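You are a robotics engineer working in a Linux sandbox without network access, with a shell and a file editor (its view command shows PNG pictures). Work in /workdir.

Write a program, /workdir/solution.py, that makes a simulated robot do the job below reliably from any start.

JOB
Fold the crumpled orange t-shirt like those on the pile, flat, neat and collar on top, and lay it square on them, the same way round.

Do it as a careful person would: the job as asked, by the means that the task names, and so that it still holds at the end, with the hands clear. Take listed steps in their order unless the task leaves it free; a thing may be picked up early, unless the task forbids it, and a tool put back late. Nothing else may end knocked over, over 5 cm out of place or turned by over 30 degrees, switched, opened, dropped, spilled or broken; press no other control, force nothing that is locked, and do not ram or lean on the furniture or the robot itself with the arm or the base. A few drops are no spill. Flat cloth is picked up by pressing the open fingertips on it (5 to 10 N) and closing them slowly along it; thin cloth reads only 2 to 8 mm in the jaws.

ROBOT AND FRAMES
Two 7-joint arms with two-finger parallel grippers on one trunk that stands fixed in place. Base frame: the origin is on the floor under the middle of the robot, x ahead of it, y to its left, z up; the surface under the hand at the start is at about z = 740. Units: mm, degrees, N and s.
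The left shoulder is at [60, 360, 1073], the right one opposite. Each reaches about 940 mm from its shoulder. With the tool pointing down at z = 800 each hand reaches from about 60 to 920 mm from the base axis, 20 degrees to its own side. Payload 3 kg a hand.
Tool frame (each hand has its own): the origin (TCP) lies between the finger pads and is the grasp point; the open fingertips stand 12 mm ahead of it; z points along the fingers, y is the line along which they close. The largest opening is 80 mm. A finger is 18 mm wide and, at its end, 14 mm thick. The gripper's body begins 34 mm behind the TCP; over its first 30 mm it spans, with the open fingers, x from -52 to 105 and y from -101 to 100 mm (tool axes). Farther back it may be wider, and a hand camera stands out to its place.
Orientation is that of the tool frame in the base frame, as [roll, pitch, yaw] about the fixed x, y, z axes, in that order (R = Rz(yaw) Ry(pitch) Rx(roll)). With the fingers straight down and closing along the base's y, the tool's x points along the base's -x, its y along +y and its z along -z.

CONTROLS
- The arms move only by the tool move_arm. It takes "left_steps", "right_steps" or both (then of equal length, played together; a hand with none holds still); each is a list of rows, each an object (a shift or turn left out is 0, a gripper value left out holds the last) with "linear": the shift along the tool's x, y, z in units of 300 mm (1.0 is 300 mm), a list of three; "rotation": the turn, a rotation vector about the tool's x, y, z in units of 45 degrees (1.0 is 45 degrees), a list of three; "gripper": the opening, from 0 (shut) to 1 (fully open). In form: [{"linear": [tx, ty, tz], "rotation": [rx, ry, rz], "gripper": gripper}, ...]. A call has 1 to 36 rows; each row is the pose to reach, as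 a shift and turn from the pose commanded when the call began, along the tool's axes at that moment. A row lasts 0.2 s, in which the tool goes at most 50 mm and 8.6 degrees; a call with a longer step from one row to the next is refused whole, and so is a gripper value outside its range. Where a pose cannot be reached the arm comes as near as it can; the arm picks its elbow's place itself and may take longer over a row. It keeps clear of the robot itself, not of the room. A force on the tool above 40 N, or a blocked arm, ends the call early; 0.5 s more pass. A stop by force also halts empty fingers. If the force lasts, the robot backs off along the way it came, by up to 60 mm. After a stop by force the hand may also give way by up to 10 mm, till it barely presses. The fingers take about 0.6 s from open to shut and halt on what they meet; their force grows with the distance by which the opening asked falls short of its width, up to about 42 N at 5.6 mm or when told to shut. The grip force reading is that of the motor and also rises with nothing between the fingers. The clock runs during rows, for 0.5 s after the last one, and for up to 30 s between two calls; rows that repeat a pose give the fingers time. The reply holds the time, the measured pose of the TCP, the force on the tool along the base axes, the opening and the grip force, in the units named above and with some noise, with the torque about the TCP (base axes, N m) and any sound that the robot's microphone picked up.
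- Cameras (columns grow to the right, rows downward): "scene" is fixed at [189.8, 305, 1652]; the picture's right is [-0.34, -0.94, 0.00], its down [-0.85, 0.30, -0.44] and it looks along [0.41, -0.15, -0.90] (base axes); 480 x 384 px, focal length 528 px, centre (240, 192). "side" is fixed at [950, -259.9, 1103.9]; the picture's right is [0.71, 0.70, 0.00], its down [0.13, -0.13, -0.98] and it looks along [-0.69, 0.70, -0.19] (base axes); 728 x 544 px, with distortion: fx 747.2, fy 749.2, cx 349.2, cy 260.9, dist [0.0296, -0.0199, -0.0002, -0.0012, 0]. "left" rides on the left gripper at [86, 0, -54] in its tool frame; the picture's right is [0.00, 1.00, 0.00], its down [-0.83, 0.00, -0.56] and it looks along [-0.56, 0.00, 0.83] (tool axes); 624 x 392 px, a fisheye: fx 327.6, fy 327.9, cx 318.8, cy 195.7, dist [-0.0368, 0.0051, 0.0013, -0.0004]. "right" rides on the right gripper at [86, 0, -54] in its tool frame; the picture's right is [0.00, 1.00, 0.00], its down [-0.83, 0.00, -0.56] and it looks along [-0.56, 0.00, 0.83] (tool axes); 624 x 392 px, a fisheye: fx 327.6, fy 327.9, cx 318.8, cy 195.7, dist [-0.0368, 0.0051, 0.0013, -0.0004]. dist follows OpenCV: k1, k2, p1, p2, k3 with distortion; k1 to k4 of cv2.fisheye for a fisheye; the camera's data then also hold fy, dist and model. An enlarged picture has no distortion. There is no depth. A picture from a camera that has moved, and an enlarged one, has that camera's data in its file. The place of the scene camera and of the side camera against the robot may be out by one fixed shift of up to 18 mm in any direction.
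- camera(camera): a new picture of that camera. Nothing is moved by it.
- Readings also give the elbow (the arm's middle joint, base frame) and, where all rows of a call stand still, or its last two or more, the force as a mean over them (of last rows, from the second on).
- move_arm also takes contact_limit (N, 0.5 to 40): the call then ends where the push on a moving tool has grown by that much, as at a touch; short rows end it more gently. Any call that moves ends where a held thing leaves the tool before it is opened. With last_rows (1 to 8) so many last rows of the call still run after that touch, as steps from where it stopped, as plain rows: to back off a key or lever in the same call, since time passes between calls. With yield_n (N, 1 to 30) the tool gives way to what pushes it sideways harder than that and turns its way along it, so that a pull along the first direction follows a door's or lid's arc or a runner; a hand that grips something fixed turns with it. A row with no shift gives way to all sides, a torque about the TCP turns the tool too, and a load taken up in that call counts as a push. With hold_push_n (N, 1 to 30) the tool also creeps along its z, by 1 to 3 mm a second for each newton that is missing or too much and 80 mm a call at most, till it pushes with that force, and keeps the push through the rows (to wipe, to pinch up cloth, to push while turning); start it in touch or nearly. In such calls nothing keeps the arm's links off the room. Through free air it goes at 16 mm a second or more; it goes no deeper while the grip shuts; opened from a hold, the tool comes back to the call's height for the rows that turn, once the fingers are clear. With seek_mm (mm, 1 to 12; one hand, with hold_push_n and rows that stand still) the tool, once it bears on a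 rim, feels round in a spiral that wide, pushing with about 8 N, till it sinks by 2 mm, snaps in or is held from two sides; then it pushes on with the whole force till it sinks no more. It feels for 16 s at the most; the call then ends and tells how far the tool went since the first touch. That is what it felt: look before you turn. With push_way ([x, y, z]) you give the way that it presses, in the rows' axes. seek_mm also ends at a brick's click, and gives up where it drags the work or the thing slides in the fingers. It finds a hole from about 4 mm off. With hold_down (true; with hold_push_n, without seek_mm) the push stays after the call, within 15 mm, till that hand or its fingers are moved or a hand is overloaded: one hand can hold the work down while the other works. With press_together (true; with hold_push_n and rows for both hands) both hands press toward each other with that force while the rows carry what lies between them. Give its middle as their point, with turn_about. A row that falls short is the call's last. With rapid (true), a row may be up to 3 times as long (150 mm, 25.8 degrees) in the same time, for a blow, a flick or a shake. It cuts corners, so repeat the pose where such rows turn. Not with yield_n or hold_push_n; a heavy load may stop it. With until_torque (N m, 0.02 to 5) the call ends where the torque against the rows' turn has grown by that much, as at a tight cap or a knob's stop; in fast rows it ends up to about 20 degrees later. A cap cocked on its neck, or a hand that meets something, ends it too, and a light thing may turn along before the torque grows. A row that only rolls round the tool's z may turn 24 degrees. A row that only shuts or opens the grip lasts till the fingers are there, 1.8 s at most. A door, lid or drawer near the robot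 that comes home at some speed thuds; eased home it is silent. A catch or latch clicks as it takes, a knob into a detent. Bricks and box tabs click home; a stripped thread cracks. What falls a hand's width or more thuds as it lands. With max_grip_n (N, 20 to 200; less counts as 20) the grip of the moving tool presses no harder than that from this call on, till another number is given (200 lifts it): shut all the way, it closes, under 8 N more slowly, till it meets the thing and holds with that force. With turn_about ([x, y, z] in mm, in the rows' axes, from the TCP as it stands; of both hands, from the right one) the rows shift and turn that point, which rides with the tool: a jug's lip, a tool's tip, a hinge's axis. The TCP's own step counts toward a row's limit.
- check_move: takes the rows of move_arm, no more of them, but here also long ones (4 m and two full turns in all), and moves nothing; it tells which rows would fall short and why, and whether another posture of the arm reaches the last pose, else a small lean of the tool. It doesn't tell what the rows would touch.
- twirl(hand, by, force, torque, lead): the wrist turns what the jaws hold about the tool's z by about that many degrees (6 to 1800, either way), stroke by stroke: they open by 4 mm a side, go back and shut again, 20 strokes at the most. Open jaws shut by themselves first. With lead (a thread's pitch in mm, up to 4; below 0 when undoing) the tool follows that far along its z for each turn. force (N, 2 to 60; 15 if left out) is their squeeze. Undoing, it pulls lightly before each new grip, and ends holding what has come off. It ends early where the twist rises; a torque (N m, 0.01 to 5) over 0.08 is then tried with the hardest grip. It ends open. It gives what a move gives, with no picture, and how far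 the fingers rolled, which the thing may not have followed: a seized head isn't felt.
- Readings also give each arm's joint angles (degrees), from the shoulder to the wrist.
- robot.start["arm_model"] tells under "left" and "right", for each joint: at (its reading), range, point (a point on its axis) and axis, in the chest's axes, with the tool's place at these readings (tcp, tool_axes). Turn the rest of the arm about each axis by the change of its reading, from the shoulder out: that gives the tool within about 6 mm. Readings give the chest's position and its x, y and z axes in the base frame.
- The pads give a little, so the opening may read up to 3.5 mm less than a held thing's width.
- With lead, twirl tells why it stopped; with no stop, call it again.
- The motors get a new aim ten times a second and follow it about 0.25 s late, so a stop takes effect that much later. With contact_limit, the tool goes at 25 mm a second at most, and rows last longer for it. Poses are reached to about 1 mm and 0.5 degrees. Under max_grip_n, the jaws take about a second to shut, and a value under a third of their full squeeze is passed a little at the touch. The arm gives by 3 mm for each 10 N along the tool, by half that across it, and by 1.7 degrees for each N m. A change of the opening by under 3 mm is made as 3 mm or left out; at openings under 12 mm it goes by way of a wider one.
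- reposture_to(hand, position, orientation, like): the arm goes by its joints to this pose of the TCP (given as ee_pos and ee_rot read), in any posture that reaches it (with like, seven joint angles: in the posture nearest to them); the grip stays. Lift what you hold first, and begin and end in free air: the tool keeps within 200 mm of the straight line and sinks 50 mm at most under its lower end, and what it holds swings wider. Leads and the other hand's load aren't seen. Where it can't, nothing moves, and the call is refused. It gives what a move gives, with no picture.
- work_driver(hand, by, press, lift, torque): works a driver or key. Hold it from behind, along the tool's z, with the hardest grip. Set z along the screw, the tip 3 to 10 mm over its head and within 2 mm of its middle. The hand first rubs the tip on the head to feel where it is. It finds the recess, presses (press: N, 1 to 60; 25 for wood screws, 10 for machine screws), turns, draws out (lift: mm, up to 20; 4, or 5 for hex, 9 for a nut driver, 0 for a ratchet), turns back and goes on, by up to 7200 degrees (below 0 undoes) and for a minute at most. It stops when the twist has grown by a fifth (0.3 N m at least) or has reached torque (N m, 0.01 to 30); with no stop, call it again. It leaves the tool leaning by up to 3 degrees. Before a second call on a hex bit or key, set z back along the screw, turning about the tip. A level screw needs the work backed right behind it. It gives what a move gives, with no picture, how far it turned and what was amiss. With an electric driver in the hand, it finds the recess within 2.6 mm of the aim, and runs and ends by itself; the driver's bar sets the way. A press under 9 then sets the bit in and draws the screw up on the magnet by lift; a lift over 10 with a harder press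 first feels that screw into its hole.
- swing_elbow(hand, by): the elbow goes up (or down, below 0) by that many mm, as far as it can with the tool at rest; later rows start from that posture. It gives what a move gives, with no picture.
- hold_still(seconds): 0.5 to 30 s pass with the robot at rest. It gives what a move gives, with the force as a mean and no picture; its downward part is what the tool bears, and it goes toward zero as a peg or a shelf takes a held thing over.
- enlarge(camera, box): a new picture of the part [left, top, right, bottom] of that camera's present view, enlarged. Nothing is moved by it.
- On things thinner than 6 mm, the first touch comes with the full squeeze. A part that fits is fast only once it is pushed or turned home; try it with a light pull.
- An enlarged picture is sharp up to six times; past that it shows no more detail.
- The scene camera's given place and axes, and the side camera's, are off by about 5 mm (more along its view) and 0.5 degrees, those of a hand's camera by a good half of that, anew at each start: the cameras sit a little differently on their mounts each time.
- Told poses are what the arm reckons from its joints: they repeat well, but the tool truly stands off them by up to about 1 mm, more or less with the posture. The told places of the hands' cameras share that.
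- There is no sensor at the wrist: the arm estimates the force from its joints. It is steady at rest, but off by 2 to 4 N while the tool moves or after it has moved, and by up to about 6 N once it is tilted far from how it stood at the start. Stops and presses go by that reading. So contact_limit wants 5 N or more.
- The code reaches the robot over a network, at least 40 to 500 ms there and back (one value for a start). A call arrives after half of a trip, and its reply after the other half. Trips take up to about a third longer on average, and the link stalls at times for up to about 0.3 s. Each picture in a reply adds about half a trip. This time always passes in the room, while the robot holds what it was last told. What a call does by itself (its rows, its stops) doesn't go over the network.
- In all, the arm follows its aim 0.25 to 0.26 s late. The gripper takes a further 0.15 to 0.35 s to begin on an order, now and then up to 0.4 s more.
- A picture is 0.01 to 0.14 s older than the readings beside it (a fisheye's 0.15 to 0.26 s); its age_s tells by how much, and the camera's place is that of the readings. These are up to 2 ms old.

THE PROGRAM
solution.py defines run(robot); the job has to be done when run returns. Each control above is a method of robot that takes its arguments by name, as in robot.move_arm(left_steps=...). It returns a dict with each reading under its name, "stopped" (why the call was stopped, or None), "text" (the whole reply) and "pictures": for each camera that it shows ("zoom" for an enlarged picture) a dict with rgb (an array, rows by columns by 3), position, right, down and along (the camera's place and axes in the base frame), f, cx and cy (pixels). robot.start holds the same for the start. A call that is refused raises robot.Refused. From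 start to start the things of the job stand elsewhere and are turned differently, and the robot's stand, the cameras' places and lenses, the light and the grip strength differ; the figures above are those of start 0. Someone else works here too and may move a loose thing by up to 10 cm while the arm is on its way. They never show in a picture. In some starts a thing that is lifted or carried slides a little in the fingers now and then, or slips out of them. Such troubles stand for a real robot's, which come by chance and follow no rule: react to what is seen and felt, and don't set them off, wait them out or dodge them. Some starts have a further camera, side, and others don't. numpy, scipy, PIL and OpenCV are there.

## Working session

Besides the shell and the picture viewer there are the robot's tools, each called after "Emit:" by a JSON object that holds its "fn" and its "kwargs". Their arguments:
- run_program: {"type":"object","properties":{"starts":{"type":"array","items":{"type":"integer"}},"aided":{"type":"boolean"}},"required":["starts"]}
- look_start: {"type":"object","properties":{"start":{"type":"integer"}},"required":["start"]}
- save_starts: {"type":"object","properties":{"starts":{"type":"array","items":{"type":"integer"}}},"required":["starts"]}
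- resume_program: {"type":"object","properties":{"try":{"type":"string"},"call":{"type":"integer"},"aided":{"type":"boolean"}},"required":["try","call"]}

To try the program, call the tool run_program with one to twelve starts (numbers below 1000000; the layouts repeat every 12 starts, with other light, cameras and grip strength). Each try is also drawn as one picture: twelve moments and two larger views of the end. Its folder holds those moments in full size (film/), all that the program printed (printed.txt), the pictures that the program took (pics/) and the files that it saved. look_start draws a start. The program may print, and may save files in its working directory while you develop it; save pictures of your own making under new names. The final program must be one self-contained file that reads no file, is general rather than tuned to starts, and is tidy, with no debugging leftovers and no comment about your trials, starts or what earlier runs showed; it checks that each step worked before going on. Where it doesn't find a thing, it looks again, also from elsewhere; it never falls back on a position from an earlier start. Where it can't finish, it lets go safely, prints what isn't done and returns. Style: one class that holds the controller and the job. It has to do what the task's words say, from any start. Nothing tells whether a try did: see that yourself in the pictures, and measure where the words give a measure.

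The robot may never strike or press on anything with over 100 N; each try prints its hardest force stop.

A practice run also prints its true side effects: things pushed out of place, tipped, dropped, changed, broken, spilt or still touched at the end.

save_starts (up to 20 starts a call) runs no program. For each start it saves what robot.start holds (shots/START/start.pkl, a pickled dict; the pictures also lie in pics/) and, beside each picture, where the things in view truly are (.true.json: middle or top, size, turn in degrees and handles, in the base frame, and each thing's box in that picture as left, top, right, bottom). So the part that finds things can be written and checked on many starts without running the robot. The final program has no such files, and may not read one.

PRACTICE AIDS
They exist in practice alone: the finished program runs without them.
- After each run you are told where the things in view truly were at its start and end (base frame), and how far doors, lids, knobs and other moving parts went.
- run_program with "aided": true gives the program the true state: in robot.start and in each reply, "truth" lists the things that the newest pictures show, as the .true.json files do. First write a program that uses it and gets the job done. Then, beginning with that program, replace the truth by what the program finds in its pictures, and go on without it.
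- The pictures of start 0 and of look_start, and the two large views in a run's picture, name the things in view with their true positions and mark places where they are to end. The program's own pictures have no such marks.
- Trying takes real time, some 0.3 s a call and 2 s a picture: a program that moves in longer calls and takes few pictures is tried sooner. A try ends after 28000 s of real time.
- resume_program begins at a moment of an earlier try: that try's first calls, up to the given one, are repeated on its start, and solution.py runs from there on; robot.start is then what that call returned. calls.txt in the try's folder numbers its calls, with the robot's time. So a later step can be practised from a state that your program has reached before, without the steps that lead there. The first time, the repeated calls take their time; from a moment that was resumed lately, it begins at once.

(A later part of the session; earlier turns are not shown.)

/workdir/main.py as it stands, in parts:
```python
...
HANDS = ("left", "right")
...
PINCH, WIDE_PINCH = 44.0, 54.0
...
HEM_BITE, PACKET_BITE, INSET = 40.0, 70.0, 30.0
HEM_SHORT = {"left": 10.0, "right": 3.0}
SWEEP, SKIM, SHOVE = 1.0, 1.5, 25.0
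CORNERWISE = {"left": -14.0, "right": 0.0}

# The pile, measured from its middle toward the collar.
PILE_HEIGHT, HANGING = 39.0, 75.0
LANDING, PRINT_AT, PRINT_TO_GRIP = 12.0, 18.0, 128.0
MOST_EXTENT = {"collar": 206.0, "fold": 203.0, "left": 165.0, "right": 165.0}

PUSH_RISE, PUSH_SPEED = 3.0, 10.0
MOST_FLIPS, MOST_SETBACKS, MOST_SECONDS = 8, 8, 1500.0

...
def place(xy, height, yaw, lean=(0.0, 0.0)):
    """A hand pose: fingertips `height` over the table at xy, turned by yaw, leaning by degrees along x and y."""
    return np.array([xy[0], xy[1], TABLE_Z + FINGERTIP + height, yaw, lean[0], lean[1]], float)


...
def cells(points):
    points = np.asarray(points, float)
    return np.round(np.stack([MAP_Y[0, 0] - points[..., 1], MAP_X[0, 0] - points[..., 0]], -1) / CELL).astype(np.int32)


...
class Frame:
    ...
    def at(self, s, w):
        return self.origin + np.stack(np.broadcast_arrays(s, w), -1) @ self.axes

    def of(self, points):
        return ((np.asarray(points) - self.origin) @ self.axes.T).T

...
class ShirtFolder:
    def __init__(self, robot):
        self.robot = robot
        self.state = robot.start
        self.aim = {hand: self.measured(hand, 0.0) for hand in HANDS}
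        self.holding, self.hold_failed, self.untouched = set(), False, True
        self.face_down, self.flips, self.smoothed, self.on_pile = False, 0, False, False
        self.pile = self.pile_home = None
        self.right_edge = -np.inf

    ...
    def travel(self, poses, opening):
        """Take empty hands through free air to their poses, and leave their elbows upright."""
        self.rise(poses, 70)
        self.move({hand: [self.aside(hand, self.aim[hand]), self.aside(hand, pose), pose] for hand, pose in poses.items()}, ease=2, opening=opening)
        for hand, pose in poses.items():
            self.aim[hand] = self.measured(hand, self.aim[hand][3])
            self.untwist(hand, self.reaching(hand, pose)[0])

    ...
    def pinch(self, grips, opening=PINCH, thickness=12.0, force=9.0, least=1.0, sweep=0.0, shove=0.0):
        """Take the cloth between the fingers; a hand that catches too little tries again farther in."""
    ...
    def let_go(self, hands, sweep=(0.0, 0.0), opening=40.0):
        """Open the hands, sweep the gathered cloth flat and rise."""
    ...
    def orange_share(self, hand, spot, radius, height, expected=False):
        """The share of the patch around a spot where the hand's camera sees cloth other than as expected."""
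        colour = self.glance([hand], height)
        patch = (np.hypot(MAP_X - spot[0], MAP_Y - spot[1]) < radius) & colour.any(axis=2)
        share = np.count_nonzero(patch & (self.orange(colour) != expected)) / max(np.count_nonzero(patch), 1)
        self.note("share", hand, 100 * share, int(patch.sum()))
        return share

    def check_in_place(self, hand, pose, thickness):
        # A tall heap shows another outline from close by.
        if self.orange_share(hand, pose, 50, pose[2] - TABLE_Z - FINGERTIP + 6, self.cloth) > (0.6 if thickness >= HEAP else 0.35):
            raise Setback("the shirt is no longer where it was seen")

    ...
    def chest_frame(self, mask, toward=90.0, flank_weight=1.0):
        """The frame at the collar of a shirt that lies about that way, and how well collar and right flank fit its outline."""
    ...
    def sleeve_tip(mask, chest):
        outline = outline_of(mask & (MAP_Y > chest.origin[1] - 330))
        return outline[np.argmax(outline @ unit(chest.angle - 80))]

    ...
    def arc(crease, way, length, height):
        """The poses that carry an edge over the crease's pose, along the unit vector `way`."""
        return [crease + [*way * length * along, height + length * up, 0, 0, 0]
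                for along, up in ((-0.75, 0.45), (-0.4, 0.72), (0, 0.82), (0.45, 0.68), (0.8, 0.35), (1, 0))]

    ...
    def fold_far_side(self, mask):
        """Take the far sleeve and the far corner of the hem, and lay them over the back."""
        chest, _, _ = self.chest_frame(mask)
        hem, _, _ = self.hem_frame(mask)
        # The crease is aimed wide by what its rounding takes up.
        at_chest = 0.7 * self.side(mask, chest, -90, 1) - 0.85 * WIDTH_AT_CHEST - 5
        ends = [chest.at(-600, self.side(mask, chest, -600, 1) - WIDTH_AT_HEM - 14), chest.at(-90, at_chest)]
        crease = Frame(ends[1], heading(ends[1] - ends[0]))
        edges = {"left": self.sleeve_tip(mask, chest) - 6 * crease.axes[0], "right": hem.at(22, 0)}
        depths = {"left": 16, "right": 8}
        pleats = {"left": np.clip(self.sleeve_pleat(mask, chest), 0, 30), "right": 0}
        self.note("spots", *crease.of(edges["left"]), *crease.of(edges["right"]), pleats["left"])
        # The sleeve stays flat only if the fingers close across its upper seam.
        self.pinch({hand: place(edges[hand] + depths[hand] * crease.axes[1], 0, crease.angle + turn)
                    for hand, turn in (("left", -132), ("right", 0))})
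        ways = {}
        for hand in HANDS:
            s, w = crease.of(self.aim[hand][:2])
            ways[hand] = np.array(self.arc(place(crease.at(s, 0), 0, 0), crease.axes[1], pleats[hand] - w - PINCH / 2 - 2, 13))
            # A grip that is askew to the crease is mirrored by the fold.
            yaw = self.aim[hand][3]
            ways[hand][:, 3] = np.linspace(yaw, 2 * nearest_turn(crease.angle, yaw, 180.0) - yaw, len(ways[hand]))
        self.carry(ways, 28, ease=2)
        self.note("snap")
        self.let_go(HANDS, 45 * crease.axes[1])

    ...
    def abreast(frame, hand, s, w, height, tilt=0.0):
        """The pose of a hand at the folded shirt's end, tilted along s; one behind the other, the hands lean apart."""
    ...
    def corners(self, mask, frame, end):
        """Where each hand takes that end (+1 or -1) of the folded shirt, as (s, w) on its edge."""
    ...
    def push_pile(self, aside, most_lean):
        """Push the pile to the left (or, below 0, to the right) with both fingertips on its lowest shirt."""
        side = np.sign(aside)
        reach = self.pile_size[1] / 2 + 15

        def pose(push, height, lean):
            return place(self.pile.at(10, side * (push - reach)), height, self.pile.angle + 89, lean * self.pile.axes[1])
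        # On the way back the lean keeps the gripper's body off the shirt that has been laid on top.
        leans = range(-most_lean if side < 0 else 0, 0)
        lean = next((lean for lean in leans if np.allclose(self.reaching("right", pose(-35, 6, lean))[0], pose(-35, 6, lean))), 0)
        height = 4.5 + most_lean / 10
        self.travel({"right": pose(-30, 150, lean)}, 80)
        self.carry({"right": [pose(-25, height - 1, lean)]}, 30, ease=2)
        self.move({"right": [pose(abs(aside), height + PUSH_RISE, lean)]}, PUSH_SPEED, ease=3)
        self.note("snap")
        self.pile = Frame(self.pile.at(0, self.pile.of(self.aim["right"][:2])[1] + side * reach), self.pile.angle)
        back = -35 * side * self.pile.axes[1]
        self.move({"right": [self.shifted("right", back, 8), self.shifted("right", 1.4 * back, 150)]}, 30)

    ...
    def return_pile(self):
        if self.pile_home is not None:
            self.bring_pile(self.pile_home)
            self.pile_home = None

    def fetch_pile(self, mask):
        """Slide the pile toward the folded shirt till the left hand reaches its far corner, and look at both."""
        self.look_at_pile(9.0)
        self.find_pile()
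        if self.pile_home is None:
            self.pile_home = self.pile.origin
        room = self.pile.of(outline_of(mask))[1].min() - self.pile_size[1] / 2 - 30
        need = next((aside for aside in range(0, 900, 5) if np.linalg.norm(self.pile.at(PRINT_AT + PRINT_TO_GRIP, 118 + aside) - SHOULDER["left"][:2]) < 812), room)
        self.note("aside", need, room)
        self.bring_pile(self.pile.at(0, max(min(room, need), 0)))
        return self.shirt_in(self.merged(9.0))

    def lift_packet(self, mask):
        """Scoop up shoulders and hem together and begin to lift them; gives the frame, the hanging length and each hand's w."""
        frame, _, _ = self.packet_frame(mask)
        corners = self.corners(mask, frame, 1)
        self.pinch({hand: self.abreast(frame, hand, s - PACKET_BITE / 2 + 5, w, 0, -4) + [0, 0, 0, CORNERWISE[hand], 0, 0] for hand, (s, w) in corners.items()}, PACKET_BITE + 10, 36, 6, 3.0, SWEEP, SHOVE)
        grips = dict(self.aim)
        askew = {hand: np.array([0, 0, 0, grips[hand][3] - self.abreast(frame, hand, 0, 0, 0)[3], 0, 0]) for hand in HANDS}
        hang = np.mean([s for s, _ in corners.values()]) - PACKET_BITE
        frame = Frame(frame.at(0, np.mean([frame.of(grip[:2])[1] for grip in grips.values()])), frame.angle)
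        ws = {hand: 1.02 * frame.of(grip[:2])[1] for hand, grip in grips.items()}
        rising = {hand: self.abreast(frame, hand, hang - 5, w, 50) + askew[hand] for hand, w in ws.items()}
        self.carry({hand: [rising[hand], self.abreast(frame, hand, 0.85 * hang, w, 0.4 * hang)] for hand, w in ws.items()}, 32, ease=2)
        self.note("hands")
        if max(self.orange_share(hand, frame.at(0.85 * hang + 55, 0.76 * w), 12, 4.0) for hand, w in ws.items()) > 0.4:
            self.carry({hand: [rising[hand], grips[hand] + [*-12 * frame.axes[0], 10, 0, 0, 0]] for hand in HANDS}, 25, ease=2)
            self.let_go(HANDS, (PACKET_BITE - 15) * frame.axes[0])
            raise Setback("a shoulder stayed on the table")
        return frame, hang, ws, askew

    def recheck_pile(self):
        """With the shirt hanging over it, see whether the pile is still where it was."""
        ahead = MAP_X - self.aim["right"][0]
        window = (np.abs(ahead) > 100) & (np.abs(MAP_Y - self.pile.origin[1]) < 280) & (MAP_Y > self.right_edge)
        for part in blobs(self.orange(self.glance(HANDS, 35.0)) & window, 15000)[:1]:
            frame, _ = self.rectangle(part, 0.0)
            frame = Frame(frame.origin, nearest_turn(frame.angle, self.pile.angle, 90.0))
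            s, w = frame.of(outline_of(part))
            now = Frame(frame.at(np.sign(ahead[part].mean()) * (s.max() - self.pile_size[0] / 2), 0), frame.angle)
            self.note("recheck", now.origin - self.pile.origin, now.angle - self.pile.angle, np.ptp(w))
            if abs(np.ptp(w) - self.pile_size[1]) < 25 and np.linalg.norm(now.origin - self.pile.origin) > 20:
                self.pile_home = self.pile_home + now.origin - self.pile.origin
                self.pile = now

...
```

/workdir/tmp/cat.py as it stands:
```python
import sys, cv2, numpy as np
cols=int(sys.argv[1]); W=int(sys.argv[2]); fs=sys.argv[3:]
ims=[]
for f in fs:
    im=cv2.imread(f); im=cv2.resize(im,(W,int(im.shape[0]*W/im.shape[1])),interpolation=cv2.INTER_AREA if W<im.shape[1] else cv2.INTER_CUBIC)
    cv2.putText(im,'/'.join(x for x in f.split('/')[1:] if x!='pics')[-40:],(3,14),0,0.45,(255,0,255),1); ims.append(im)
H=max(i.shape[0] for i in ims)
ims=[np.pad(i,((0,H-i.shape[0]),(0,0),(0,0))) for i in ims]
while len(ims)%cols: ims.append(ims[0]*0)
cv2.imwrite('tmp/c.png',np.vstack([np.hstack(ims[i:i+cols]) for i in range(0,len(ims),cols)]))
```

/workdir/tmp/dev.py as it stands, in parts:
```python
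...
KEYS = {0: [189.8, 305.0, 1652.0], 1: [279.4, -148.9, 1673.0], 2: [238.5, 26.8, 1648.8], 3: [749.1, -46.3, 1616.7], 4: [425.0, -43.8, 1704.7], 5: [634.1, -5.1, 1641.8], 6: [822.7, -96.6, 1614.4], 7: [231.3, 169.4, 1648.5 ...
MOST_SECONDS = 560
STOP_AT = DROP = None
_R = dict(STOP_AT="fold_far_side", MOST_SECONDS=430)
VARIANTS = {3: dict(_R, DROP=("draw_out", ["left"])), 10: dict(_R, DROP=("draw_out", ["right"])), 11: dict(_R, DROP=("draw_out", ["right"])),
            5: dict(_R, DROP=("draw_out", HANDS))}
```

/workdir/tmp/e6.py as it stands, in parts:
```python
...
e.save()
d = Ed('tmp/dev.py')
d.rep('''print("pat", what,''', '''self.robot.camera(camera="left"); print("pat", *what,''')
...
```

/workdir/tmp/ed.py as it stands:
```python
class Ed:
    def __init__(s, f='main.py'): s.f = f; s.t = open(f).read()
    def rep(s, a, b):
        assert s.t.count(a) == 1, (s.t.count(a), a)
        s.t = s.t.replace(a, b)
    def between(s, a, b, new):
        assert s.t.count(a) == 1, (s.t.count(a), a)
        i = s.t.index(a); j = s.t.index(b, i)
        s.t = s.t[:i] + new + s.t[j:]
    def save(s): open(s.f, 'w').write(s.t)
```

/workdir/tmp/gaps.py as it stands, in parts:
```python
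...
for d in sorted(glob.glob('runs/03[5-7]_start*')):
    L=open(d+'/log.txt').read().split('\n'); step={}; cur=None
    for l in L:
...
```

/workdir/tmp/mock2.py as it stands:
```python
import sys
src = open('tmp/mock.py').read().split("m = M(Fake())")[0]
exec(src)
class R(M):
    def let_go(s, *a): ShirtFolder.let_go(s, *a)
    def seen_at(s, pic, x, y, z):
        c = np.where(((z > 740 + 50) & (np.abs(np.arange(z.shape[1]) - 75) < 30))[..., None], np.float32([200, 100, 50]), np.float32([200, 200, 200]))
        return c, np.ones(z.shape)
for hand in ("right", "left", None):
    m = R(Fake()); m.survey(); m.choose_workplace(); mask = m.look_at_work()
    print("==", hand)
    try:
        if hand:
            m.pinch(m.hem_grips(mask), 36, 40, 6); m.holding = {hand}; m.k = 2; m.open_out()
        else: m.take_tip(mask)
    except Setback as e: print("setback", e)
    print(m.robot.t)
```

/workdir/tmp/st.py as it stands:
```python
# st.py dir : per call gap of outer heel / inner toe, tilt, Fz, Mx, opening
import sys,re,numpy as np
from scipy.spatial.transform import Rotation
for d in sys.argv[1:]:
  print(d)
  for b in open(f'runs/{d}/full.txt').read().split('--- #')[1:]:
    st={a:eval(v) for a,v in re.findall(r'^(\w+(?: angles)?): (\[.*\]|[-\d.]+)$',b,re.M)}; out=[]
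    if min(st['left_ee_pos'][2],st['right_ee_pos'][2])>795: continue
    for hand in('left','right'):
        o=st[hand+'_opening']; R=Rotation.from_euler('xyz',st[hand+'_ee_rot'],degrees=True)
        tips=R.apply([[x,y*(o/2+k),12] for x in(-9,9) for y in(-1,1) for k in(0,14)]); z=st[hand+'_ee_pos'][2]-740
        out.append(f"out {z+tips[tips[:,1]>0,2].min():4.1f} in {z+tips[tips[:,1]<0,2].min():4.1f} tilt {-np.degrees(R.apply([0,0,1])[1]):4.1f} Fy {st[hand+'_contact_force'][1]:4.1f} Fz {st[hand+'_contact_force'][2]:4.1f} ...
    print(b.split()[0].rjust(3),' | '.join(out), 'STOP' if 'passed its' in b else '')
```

```bash
cd /workdir; python tmp/st.py 041_start20; python tmp/cat.py 2 900 runs/041_start20/hands01_[1-6].png
```

```text
041_start20
  6 out 32.2 in 39.1 tilt  4.3 Fy -1.6 Fz  0.9 Mx +0.18 o 79.9 | out 30.3 in 36.9 tilt  3.3 Fy  0.0 Fz  0.0 Mx -0.07 o 79.9 
  7 out  3.2 in 10.6 tilt  4.7 Fy -1.2 Fz  2.2 Mx -0.14 o 79.9 | out  1.1 in  8.6 tilt  3.7 Fy  0.1 Fz  2.6 Mx -0.26 o 79.9 
  8 out  3.8 in 10.6 tilt  4.3 Fy -1.4 Fz  1.7 Mx +0.05 o 79.9 | out  1.4 in  8.9 tilt  3.8 Fy  0.3 Fz  2.4 Mx -0.17 o 79.9 
  9 out  1.0 in  9.3 tilt  5.2 Fy -0.5 Fz  5.5 Mx -0.28 o 79.5 | out  0.9 in  8.4 tilt  3.8 Fy  0.6 Fz  3.5 Mx -0.15 o 79.9 
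 10 out  1.3 in 10.2 tilt  5.6 Fy  0.7 Fz  7.9 Mx -0.17 o 79.5 | out  0.9 in  8.6 tilt  3.9 Fy  0.8 Fz  2.4 Mx -0.13 o 79.9 
 13 out  2.2 in  9.6 tilt  6.0 Fy  1.6 Fz 11.4 Mx -0.18 o 56.4 | out  2.7 in  8.2 tilt  3.6 Fy  1.8 Fz  4.6 Mx -0.14 o 56.4 
 16 out  3.1 in  9.7 tilt  7.9 Fy  2.7 Fz 11.5 Mx -0.02 o 34.6 | out  2.4 in  8.0 tilt  5.9 Fy  2.0 Fz  4.8 Mx -0.09 o 34.3 
 19 out  2.6 in  6.3 tilt 13.6 Fy  3.2 Fz 14.7 Mx +0.01 o  8.9 | out  2.2 in  7.8 tilt 12.6 Fy  2.1 Fz  6.7 Mx -0.08 o  9.9 
 22 out  2.6 in  6.2 tilt 13.6 Fy  3.0 Fz 14.6 Mx +0.02 o  8.9 | out  2.1 in  7.7 tilt 12.6 Fy  2.2 Fz  6.7 Mx -0.11 o  9.9 
```

View /workdir/tmp/c.png

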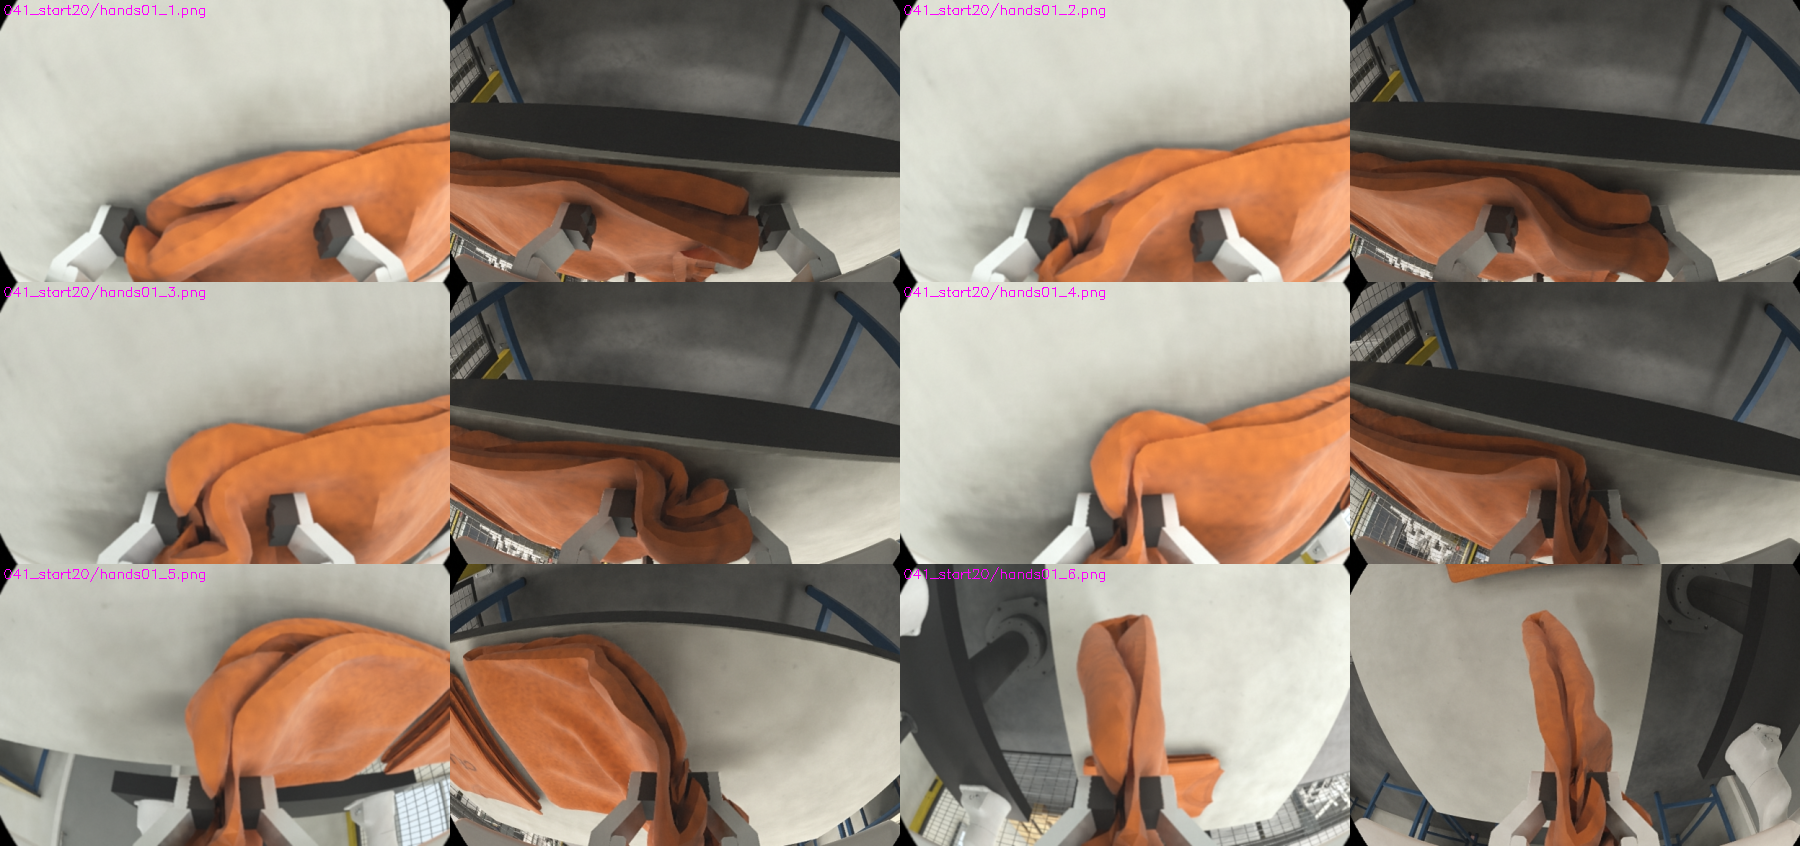

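```bash
cd /workdir; cat > tmp/sleeves.py <<'E'
import sys,re,glob,cv2,numpy as np
sys.path.insert(0,'.')
from main import *
f=ShirtFolder.__new__(ShirtFolder); T=[]
for d in sorted(sum([glob.glob(f'runs/{r}_start*') for r in sys.argv[1].split(',')],[])):
    L=open(d+'/log.txt').read().split('\n'); k=None
    for l in L:
        if l.startswith('map '): k=int(l.split()[1])
        if l.startswith('STEP fold_far_side'): break
    else: continue
    a,b=[cv2.imread(f'{d}/map{i:02d}.png',-1) for i in(k,k+1)]
    if b is None: continue
    m=a[...,3]==255; ch,cf,ff=f.chest_frame(m); s,w=ch.of(f.sleeve_tip(m,ch))
    S,W=np.meshgrid(np.arange(20,-360,-2.),np.arange(-390,170,2.)); c=cells(ch.at(S,W)).astype(np.float32)
    t=np.vstack([cv2.remap(a[...,:3].copy(),c[...,0],c[...,1],1)[:150],cv2.remap(b[...,:3].copy(),c[...,0],c[...,1],1)[110:]])
    cv2.putText(t,f'{d[5:].replace("_start"," s")} {s:.0f},{w:.0f} f{ff:.2f}',(2,12),0,.4,(255,0,0),1); T.append((s,t))
T=[t for _,t in sorted(T,key=lambda x:x[0])]; T+=[0*T[0]]*(-len(T)%9)
cv2.imwrite('tmp/c.png',np.vstack([np.hstack(T[i:i+9]) for i in range(0,len(T),9)]))
E
python tmp/sleeves.py 035,036,037 2>&1 | grep -v WARN
```

```text
(no output)
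```

View /workdir/tmp/c.png

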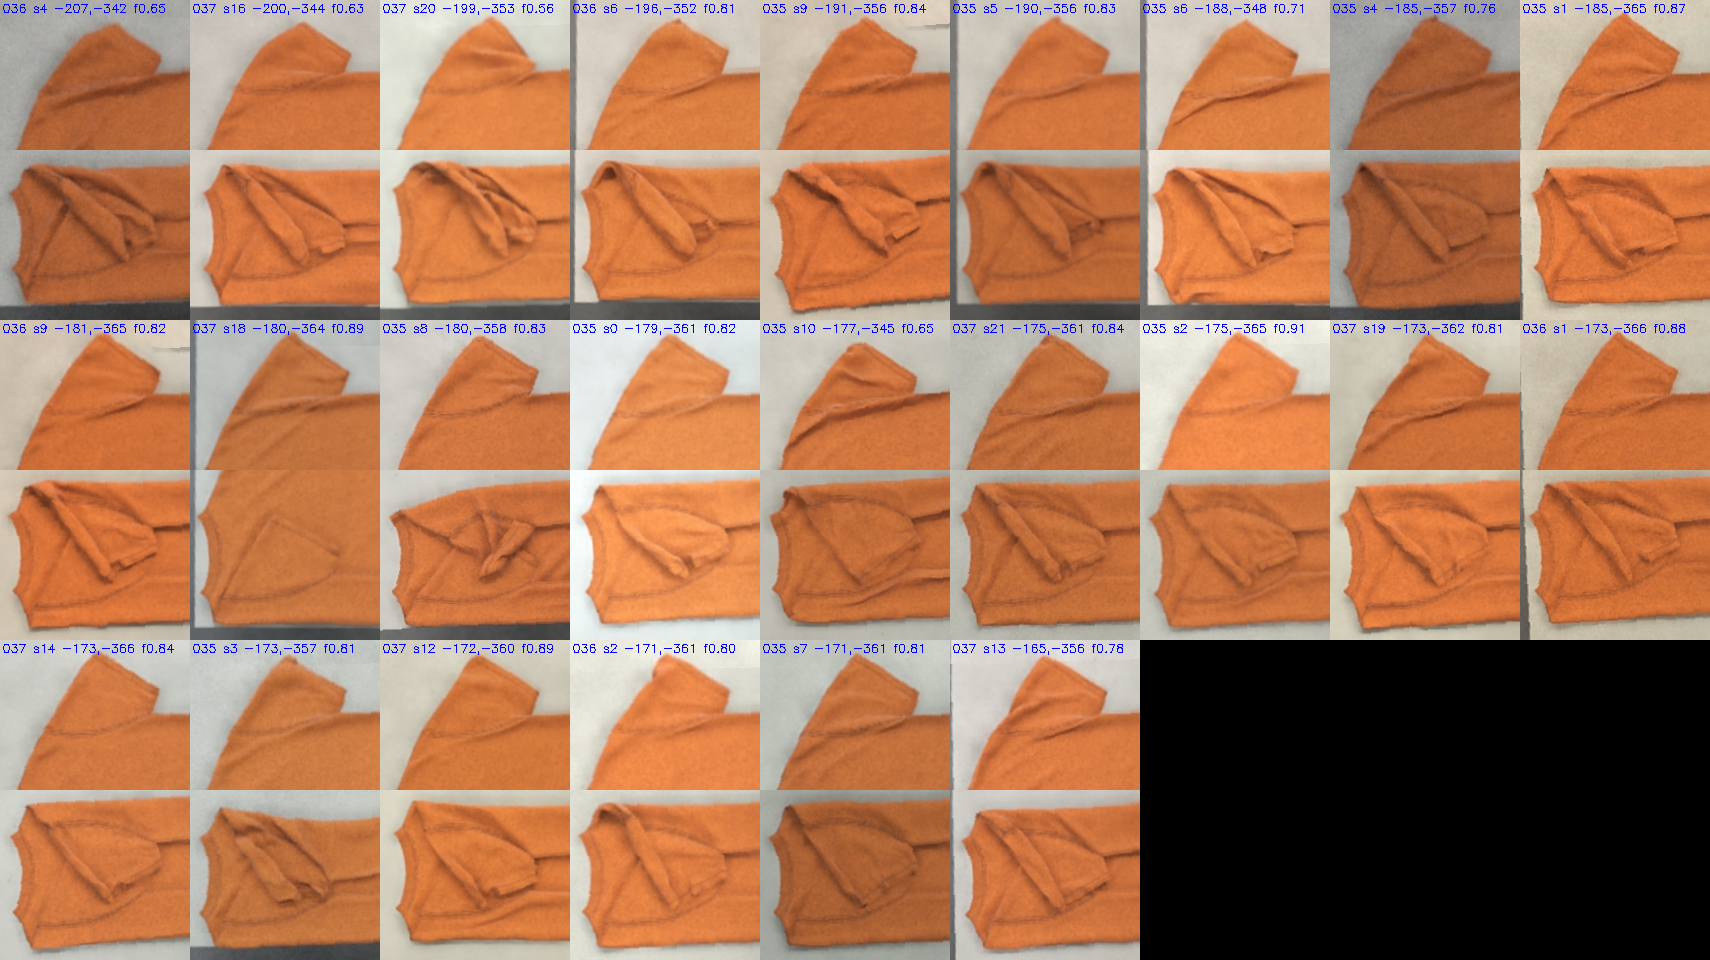

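```bash
cd /workdir && grep -c "def shove" main.py && cat > tmp/e14.py <<'E'
import sys; sys.path.insert(0,'tmp')
from ed import Ed
e=Ed()
e.rep('''            s, w = crease.of(self.aim[hand][:2])
            ways[hand] = np.array(self.arc(place(crease.at(s, 0), 0, 0), crease.axes[1], pleats[hand] - w - PINCH / 2 - 2, 13))''',
'''            flap = pleats[hand] - crease.of(self.aim[hand][:2])[1] - PINCH / 2 - 2
            ways[hand] = np.array(self.arc(place(crease.at(crease.of(due[hand])[0], 0), 0, 0), crease.axes[1], flap, 13))''')
e.rep('''        depths = {"left": 16, "right": 8}
''','''        due = {"left": chest.at(-174, at_chest), "right": edges["right"]}
        depths = {"left": 16, "right": 8}
''')
e.rep('''HEM_SHORT = {"left": 10.0, "right": 3.0}
SWEEP, SKIM, SHOVE = 1.0, 1.5, 25.0
CORNERWISE = {"left": -14.0, "right": 0.0}
''','''HEM_SHORT = {"left": 10.0, "right": 3.0}
SKIM = 1.5
''')
e.between("        self.pinch({hand: self.abreast(frame, hand, s - PACKET_BITE / 2","        grips = dict(self.aim)",
'''        grips = {hand: self.abreast(frame, hand, s - PACKET_BITE / 2 + 5, w, 0, -4) for hand, (s, w) in corners.items()}
        # The far shoulder is thin and may lie back under the hem: the left hand aims at its rolled corner and bites deeper.
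        grips["left"][3] -= 14
        self.pinch(grips, PACKET_BITE + 10, thickness=36, force=6, least=3.0, sweep=1.0, shove=30 if self.shoulder_missed else 14)
''')
e.rep('''            self.let_go(HANDS, (PACKET_BITE - 15) * frame.axes[0])
''','''            self.let_go(HANDS, (PACKET_BITE - 5) * frame.axes[0])
''')
e.rep('''        if max(self.orange_share(hand, frame.at(0.85 * hang + 55, 0.76 * w), 12, 4.0) for hand, w in ws.items()) > 0.4:
''','''        self.shoulder_missed = max(self.orange_share(hand, frame.at(0.85 * hang + 58, 0.76 * w), 12, 4.0) for hand, w in ws.items()) > 0.4
        if self.shoulder_missed:
''')
e.rep("self.holding, self.hold_failed, self.untouched = set(), False, True","self.holding, self.hold_failed, self.shoulder_missed, self.untouched = set(), False, False, True")
e.rep("LANDING, PRINT_AT, PRINT_TO_GRIP = 12.0,","LANDING, PRINT_AT, PRINT_TO_GRIP = 2.0,")
e.rep('''        self.travel({"right": pose(-30, 150, lean)}, 80)
''','''        self.travel({"right": pose(-30, 150, lean)}, 80)
        if self.pile_home is None:
            self.check_in_place("right", pose(15, 9, 0), PILE_HEIGHT)
            self.pile_home = self.pile.origin
''')
e.rep('''        if self.pile_home is None:
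            self.pile_home = self.pile.origin
        room''','''        room''')
e.rep('''                self.pile_home = self.pile_home + now.origin - self.pile.origin
''','''                if self.pile_home is not None:
                    self.pile_home = self.pile_home + now.origin - self.pile.origin
''')
e.rep("height + PUSH_RISE, lean)]}, PUSH_SPEED, ease=3)","height + 3, lean)]}, 10, ease=3)")
e.rep("PUSH_RISE, PUSH_SPEED = 3.0, 10.0\n","")
e.save()
E
python tmp/e14.py; grep -n "rising" main.py; python tmp/mock.py 020 6 | tail -3; python tmp/mock.py 020 0 | grep -E "LOW|SETB|Not|time|  "; ls shots; sed -n 1,30p tmp/endtab.py
```

```text
1
1019:        rising = {hand: self.abreast(frame, hand, hang - 5, w, 50) + askew[hand] for hand, w in ws.items()}
1020:        self.carry({hand: [rising[hand], self.abreast(frame, hand, 0.85 * hang, w, 0.4 * hang)] for hand, w in ws.items()}, 32, ease=2)
1024:            self.carry({hand: [rising[hand], grips[hand] + [*-12 * frame.axes[0], 10, 0, 0, 0]] for hand in HANDS}, 25, ease=2)
inspect [11. -1.] 0.0 [182. 176. 139. 139.] front [182. 182. 182. 182. 182. 182. 182.] back [-176. -176. -176.] left [140. 140. 140.] right [-139. -139. -139.]
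end
work [ 568. -172.] time 342.79999999999984
lay flaws [0.6 0.9 2.3 0.9 0.2 0.  0.3]
inspect [-90.9  -0.3] -0.5 [184. 178. 141. 141.] front [184. 184. 184. 183. 184. 184. 184.] back [-177. -178. -177.] left [141. 141. 141.] right [-140. -140. -141.]
pat [ 95. 116.] [90.5  0.   0. ]
pat [ 58. 116.] [90.5  0.   0. ]
pat [-15. 116.] [90.5  0.   0. ]
pat [-52. 116.] [90.5  0.   0. ]
pat [-100.  116.] [90.5  0.   0. ]
pat [-160.   80.] [0.5 0.  0. ]
pat [-160.   43.] [0.5 0.  0. ]
pat [-160.  -43.] [ 0.5 -4.  -0. ]
pat [-160.  -80.] [  0.5 -11.   -0.1]
pat [-100. -116.] [90.5  0.   0. ]
pat [ -52. -116.] [90.5  0.   0. ]
pat [ -15. -116.] [90.5  0.   0. ]
pat [  58. -116.] [90.5  0.   0. ]
pat [  95. -116.] [90.5  0.   0. ]
work [481.2 129.2] time 301.5999999999999
0
1
10
11
12
13
14
15
16
17
18
19
2
22
24
3
34
36
4
5
6
7
8
9
# endtab.py RUN starts : grips, landing and tug in the pile frame
import sys,re,numpy as np
sys.path.insert(0,'.')
from main import *
np.set_printoptions(precision=0,suppress=True,legacy="1.25")
run=sys.argv[1]
for s in sys.argv[2].split(','):
    L=open(f'runs/{run}_start{s}/log.txt').read().split('\n')
    i=max(i for i,l in enumerate(L) if l.startswith('STEP lay_on')); print('== s',s)
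    pile=None; prev=None
    for l in L[i:]:
        if l.startswith('pile'): v=[float(x) for x in re.findall(r'-?[\d.]+',l)]; pile=Frame(v[:2],v[2])
        if l.startswith(('corners','packet')): print(' ',l)
        if l.startswith('  #'):
            o=[float(x) for x in re.findall(r' o([\d.]+)',l)]
            if max(o)<20 and (prev is None or min(prev)>=18): print('   grip',o,re.findall(r'[lr]\[[^\]]*\]',l))
            if prev and max(prev)<20 and min(o)>20: print('   held',prev)
            prev=o
        if l.startswith('map') and 'own' in l:
            own=np.array(eval(re.search(r'own (\[\[.*?\]\])',l)[1])); cor=np.array(eval(re.search(r'cor (\[\[.*?\]\])',l)[1])); neck=np.array(eval(re.search(r'neck (\[.*?\])',l)[1]))
            last=(np.int32(pile.of(own[:,:2]).T).tolist(),np.int32(pile.of(cor[:,:2]).T).tolist(),np.int32(pile.of(neck[:2])).tolist(),l.split()[5])
        if l.startswith('inspect'): print('  ',l[:l.index('front')],'hem',last[0][:2],'cor',last[1],'neck',last[2],last[3])
```

```bash
cd /workdir && python - <<'E'
import sys; sys.path.insert(0,'tmp')
from ed import Ed
e=Ed()
e.rep("self.abreast(frame, hand, hang - 5, w, 50) + askew[hand]","self.abreast(frame, hand, frame.of(grips[hand][:2])[0] - 4, w, 50) + askew[hand]")
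e.save()
e=Ed('tmp/dev.py')
e.t=e.t[:e.t.index("MOST_SECONDS = 560")]+"MOST_SECONDS = 560\nSTOP_AT = DROP = None\nVARIANTS = {}\n"
e.save()
E
cp main.py tmp/main_v11.py; cat main.py tmp/dev.py > solution.py; for s in 3 6; do python tmp/mock.py 020 $s | grep -E "LOW|SETB|Not|time|Error"; done; python tmp/mock2.py 2>&1 | tail -5
```

```text
work [ 568. -121.] time 338.3999999999998
work [ 568. -172.] time 342.79999999999984
  File "/workdir/tmp/mock2.py", line 3, in <module>
    exec(src)
    ~~~~^^^^^
  File "<string>", line 5, in <module>
IndexError: list index out of range
```

```bash
cd /workdir && python tmp/mock2.py 020 6 2>&1 | tail -4; cat main.py tmp/dev.py | cmp - solution.py && echo same
```

```text
== None
length 728.0
setback the collar does not show
70.19999999999999
same
```

Emit:
{"fn": "run_program", "kwargs": {"starts": [48,49,50,51,52,53,54,55,56,57,58,59], "aided": true}}

```text
start 48: the program ran to its end; ended at 459 s after 266 calls; force stops 0; side effects: none; picture: runs/042_start48/film.png
truly, at the start (base frame, mm): orange t-shirt middle [464.0, 389.0, 768.0], its own corners (two of the hem, then the upper outer ends) [[378.0, 175.0, 745.0], [296.0, 610.0, 742.0], [575.0, 418.0, 745.0], [549.0, 347.0, 741.0]], the middle of its top edge [527.0, 412.0, 779.0], 27% lying open; folded orange t-shirt middle [480.0, -94.0, 769.0], turned -89.0 degrees; folded orange t-shirt middle [486.0, -102.0, 749.0], turned -91.0 degrees
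truly, at the end (base frame, mm): orange t-shirt middle [451.0, -85.0, 791.0], its own corners (two of the hem, then the upper outer ends) [[569.0, -9.0, 789.0], [553.0, -125.0, 787.0], [497.0, -54.0, 800.0], [441.0, -86.0, 784.0]], the middle of its top edge [624.0, -88.0, 782.0], 29% lying open; folded orange t-shirt middle [484.0, -94.0, 769.0], turned -88.0 degrees; folded orange t-shirt middle [490.0, -101.0, 749.0], turned -91.0 degrees

start 49: the program ran to its end; ended at 583 s after 316 calls; force stops 1, the hardest at 40 N; side effects: none; picture: runs/042_start49/film.png
truly, at the start (base frame, mm): orange t-shirt middle [540.0, -131.0, 768.0], its own corners (two of the hem, then the upper outer ends) [[470.0, -350.0, 745.0], [355.0, 77.0, 742.0], [649.0, -94.0, 745.0], [628.0, -167.0, 741.0]], the middle of its top edge [602.0, -103.0, 779.0], 27% lying open; folded orange t-shirt middle [530.0, -544.0, 769.0], turned -89.0 degrees; folded orange t-shirt middle [536.0, -552.0, 749.0], turned -91.0 degrees
truly, at the end (base frame, mm): orange t-shirt middle [493.0, -527.0, 791.0], its own corners (two of the hem, then the upper outer ends) [[626.0, -462.0, 788.0], [592.0, -592.0, 784.0], [511.0, -493.0, 798.0], [508.0, -523.0, 784.0]], the middle of its top edge [681.0, -556.0, 781.0], 30% lying open; folded orange t-shirt middle [527.0, -529.0, 769.0], turned -94.0 degrees; folded orange t-shirt middle [533.0, -532.0, 749.0], turned -95.0 degrees

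start 50: the program ran to its end; ended at 500 s after 281 calls; force stops 0; side effects: none; picture: runs/042_start50/film.png
truly, at the start (base frame, mm): orange t-shirt middle [577.0, 43.0, 768.0], its own corners (two of the hem, then the upper outer ends) [[457.0, -154.0, 745.0], [447.0, 289.0, 742.0], [691.0, 54.0, 745.0], [653.0, -12.0, 741.0]], the middle of its top edge [643.0, 56.0, 779.0], 27% lying open; folded orange t-shirt middle [530.0, -444.0, 769.0], turned -89.0 degrees; folded orange t-shirt middle [536.0, -452.0, 749.0], turned -91.0 degrees
truly, at the end (base frame, mm): orange t-shirt middle [496.0, -441.0, 790.0], its own corners (two of the hem, then the upper outer ends) [[630.0, -379.0, 789.0], [608.0, -511.0, 786.0], [515.0, -406.0, 797.0], [511.0, -429.0, 784.0]], the middle of its top edge [665.0, -484.0, 781.0], 29% lying open; folded orange t-shirt middle [526.0, -439.0, 769.0], turned -92.0 degrees; folded orange t-shirt middle [533.0, -435.0, 749.0], turned -93.0 degrees

start 51: the program ran to its end; ended at 417 s after 230 calls; force stops 0; side effects: none; picture: runs/042_start51/film.png
truly, at the start (base frame, mm): orange t-shirt middle [669.0, 113.0, 768.0], its own corners (two of the hem, then the upper outer ends) [[592.0, -105.0, 745.0], [490.0, 326.0, 742.0], [778.0, 147.0, 745.0], [755.0, 75.0, 741.0]], the middle of its top edge [730.0, 139.0, 779.0], 27% lying open; folded orange t-shirt middle [630.0, -344.0, 769.0], turned -89.0 degrees; folded orange t-shirt middle [636.0, -352.0, 749.0], turned -91.0 degrees
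truly, at the end (base frame, mm): orange t-shirt middle [589.0, -335.0, 791.0], its own corners (two of the hem, then the upper outer ends) [[712.0, -296.0, 788.0], [687.0, -376.0, 791.0], [625.0, -315.0, 801.0], [588.0, -334.0, 784.0]], the middle of its top edge [752.0, -359.0, 785.0], 28% lying open; folded orange t-shirt middle [626.0, -336.0, 769.0], turned -92.0 degrees; folded orange t-shirt middle [633.0, -328.0, 749.0], turned -92.0 degrees

start 52: the program ran to its end; ended at 384 s after 233 calls; force stops 0; side effects: none; picture: runs/042_start52/film.png
truly, at the start (base frame, mm): orange t-shirt middle [631.0, 66.0, 768.0], its own corners (two of the hem, then the upper outer ends) [[534.0, -143.0, 745.0], [473.0, 295.0, 742.0], [742.0, 90.0, 745.0], [713.0, 20.0, 741.0]], the middle of its top edge [694.0, 87.0, 779.0], 27% lying open; folded orange t-shirt middle [630.0, -394.0, 769.0], turned -89.0 degrees; folded orange t-shirt middle [636.0, -402.0, 749.0], turned -91.0 degrees
truly, at the end (base frame, mm): orange t-shirt middle [603.0, -401.0, 791.0], its own corners (two of the hem, then the upper outer ends) [[714.0, -359.0, 788.0], [704.0, -431.0, 785.0], [642.0, -355.0, 794.0], [623.0, -449.0, 784.0]], the middle of its top edge [771.0, -429.0, 781.0], 28% lying open; folded orange t-shirt middle [643.0, -392.0, 769.0], turned -90.0 degrees; folded orange t-shirt middle [649.0, -380.0, 749.0], turned -91.0 degrees

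start 53: the program ran to its end; ended at 614 s after 284 calls; force stops 1, the hardest at 42 N; side effects: none; picture: runs/042_start53/film.png
truly, at the start (base frame, mm): orange t-shirt middle [676.0, -54.0, 768.0], its own corners (two of the hem, then the upper outer ends) [[558.0, -252.0, 745.0], [540.0, 191.0, 742.0], [790.0, -42.0, 745.0], [753.0, -109.0, 741.0]], the middle of its top edge [741.0, -41.0, 780.0], 27% lying open; folded orange t-shirt middle [630.0, -494.0, 769.0], turned -89.0 degrees; folded orange t-shirt middle [636.0, -502.0, 749.0], turned -91.0 degrees
truly, at the end (base frame, mm): orange t-shirt middle [599.0, 203.0, 771.0], its own corners (two of the hem, then the upper outer ends) [[517.0, 200.0, 763.0], [503.0, 219.0, 766.0], [608.0, 148.0, 769.0], [760.0, 129.0, 741.0]], the middle of its top edge [651.0, 48.0, 762.0], 20% lying open
Trying again: the shirt does not lie square on the pile
Trying again: the collar does not show
Not done: the shirt is not folded neatly on the pile

start 54: the program ran to its end; ended at 639 s after 352 calls; force stops 1, the hardest at 40 N; side effects: none; picture: runs/042_start54/film.png
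truly, at the start (base frame, mm): orange t-shirt middle [645.0, -80.0, 768.0], its own corners (two of the hem, then the upper outer ends) [[530.0, -280.0, 745.0], [509.0, 162.0, 742.0], [759.0, -66.0, 745.0], [723.0, -133.0, 741.0]], the middle of its top edge [711.0, -66.0, 779.0], 26% lying open; folded orange t-shirt middle [630.0, -494.0, 769.0], turned -89.0 degrees; folded orange t-shirt middle [636.0, -502.0, 749.0], turned -91.0 degrees
truly, at the end (base frame, mm): orange t-shirt middle [600.0, -501.0, 793.0], its own corners (two of the hem, then the upper outer ends) [[714.0, -456.0, 788.0], [703.0, -559.0, 784.0], [629.0, -466.0, 793.0], [608.0, -524.0, 790.0]], the middle of its top edge [755.0, -499.0, 781.0], 26% lying open; folded orange t-shirt middle [643.0, -493.0, 769.0], turned -89.0 degrees; folded orange t-shirt middle [648.0, -477.0, 749.0], turned -90.0 degrees

start 55: the program ran to its end; ended at 602 s after 277 calls; force stops 0; side effects: none; picture: runs/042_start55/film.png
truly, at the start (base frame, mm): orange t-shirt middle [528.0, 51.0, 768.0], its own corners (two of the hem, then the upper outer ends) [[512.0, -179.0, 745.0], [301.0, 210.0, 742.0], [625.0, 113.0, 745.0], [621.0, 37.0, 741.0]], the middle of its top edge [581.0, 93.0, 779.0], 27% lying open; folded orange t-shirt middle [480.0, -394.0, 769.0], turned -89.0 degrees; folded orange t-shirt middle [486.0, -402.0, 749.0], turned -91.0 degrees
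truly, at the end (base frame, mm): orange t-shirt middle [421.0, 227.0, 755.0], its own corners (two of the hem, then the upper outer ends) [[524.0, 347.0, 790.0], [604.0, 432.0, 760.0], [479.0, 414.0, 790.0], [281.0, -143.0, 758.0]], the middle of its top edge [510.0, 134.0, 742.0], 30% lying open; folded orange t-shirt middle [476.0, -400.0, 769.0], turned -88.0 degrees
Trying again: an arm could not follow its way
Not done: the shirt is not folded neatly on the pile

start 56: the program ran to its end; ended at 739 s after 398 calls; force stops 0; side effects: none; picture: runs/042_start56/film.png
truly, at the start (base frame, mm): orange t-shirt middle [672.0, 204.0, 768.0], its own corners (two of the hem, then the upper outer ends) [[588.0, -11.0, 745.0], [500.0, 423.0, 742.0], [782.0, 234.0, 745.0], [756.0, 163.0, 741.0]], the middle of its top edge [734.0, 228.0, 779.0], 26% lying open; folded orange t-shirt middle [630.0, -244.0, 769.0], turned -89.0 degrees; folded orange t-shirt middle [636.0, -252.0, 749.0], turned -91.0 degrees
truly, at the end (base frame, mm): orange t-shirt middle [596.0, -212.0, 791.0], its own corners (two of the hem, then the upper outer ends) [[719.0, -141.0, 788.0], [698.0, -269.0, 794.0], [620.0, -177.0, 794.0], [612.0, -211.0, 788.0]], the middle of its top edge [768.0, -228.0, 781.0], 28% lying open

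start 57: the program ran to its end; ended at 450 s after 248 calls; force stops 0; side effects: none; picture: runs/042_start57/film.png
truly, at the start (base frame, mm): orange t-shirt middle [533.0, 46.0, 768.0], its own corners (two of the hem, then the upper outer ends) [[505.0, -183.0, 745.0], [314.0, 216.0, 742.0], [633.0, 102.0, 745.0], [626.0, 27.0, 741.0]], the middle of its top edge [588.0, 85.0, 779.0], 27% lying open; folded orange t-shirt middle [480.0, -394.0, 769.0], turned -89.0 degrees; folded orange t-shirt middle [486.0, -402.0, 749.0], turned -91.0 degrees
truly, at the end (base frame, mm): orange t-shirt middle [441.0, -388.0, 791.0], its own corners (two of the hem, then the upper outer ends) [[568.0, -336.0, 791.0], [544.0, -433.0, 801.0], [463.0, -355.0, 792.0], [471.0, -406.0, 784.0]], the middle of its top edge [612.0, -413.0, 781.0], 29% lying open; folded orange t-shirt middle [477.0, -392.0, 769.0], turned -91.0 degrees

start 58: the program ran to its end; ended at 428 s after 223 calls; force stops 0; side effects: none; picture: runs/042_start58/film.png
truly, at the start (base frame, mm): orange t-shirt middle [477.0, 388.0, 768.0], its own corners (two of the hem, then the upper outer ends) [[400.0, 171.0, 745.0], [300.0, 602.0, 742.0], [587.0, 422.0, 745.0], [563.0, 350.0, 741.0]], the middle of its top edge [539.0, 414.0, 779.0], 26% lying open; folded orange t-shirt middle [480.0, -94.0, 769.0], turned -89.0 degrees; folded orange t-shirt middle [486.0, -102.0, 749.0], turned -91.0 degrees
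truly, at the end (base frame, mm): orange t-shirt middle [444.0, -83.0, 791.0], its own corners (two of the hem, then the upper outer ends) [[563.0, -3.0, 793.0], [535.0, -110.0, 794.0], [505.0, -53.0, 800.0], [441.0, -74.0, 784.0]], the middle of its top edge [629.0, -92.0, 781.0], 29% lying open; folded orange t-shirt middle [481.0, -94.0, 769.0], turned -89.0 degrees; folded orange t-shirt middle [487.0, -101.0, 749.0], turned -91.0 degrees

start 59: the program ran to its end; ended at 481 s after 273 calls; force stops 1, the hardest at 40 N; side effects: none; picture: runs/042_start59/film.png
truly, at the start (base frame, mm): orange t-shirt middle [540.0, -172.0, 768.0], its own corners (two of the hem, then the upper outer ends) [[439.0, -379.0, 745.0], [388.0, 61.0, 742.0], [653.0, -150.0, 745.0], [622.0, -219.0, 741.0]], the middle of its top edge [605.0, -153.0, 779.0], 26% lying open; folded orange t-shirt middle [530.0, -644.0, 769.0], turned -89.0 degrees; folded orange t-shirt middle [536.0, -652.0, 749.0], turned -91.0 degrees
truly, at the end (base frame, mm): orange t-shirt middle [490.0, -629.0, 793.0], its own corners (two of the hem, then the upper outer ends) [[619.0, -605.0, 788.0], [600.0, -657.0, 795.0], [510.0, -608.0, 798.0], [474.0, -622.0, 784.0]], the middle of its top edge [617.0, -647.0, 783.0], 26% lying open; folded orange t-shirt middle [534.0, -628.0, 769.0], turned -91.0 degrees
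Trying again: an arm could not follow its way
```

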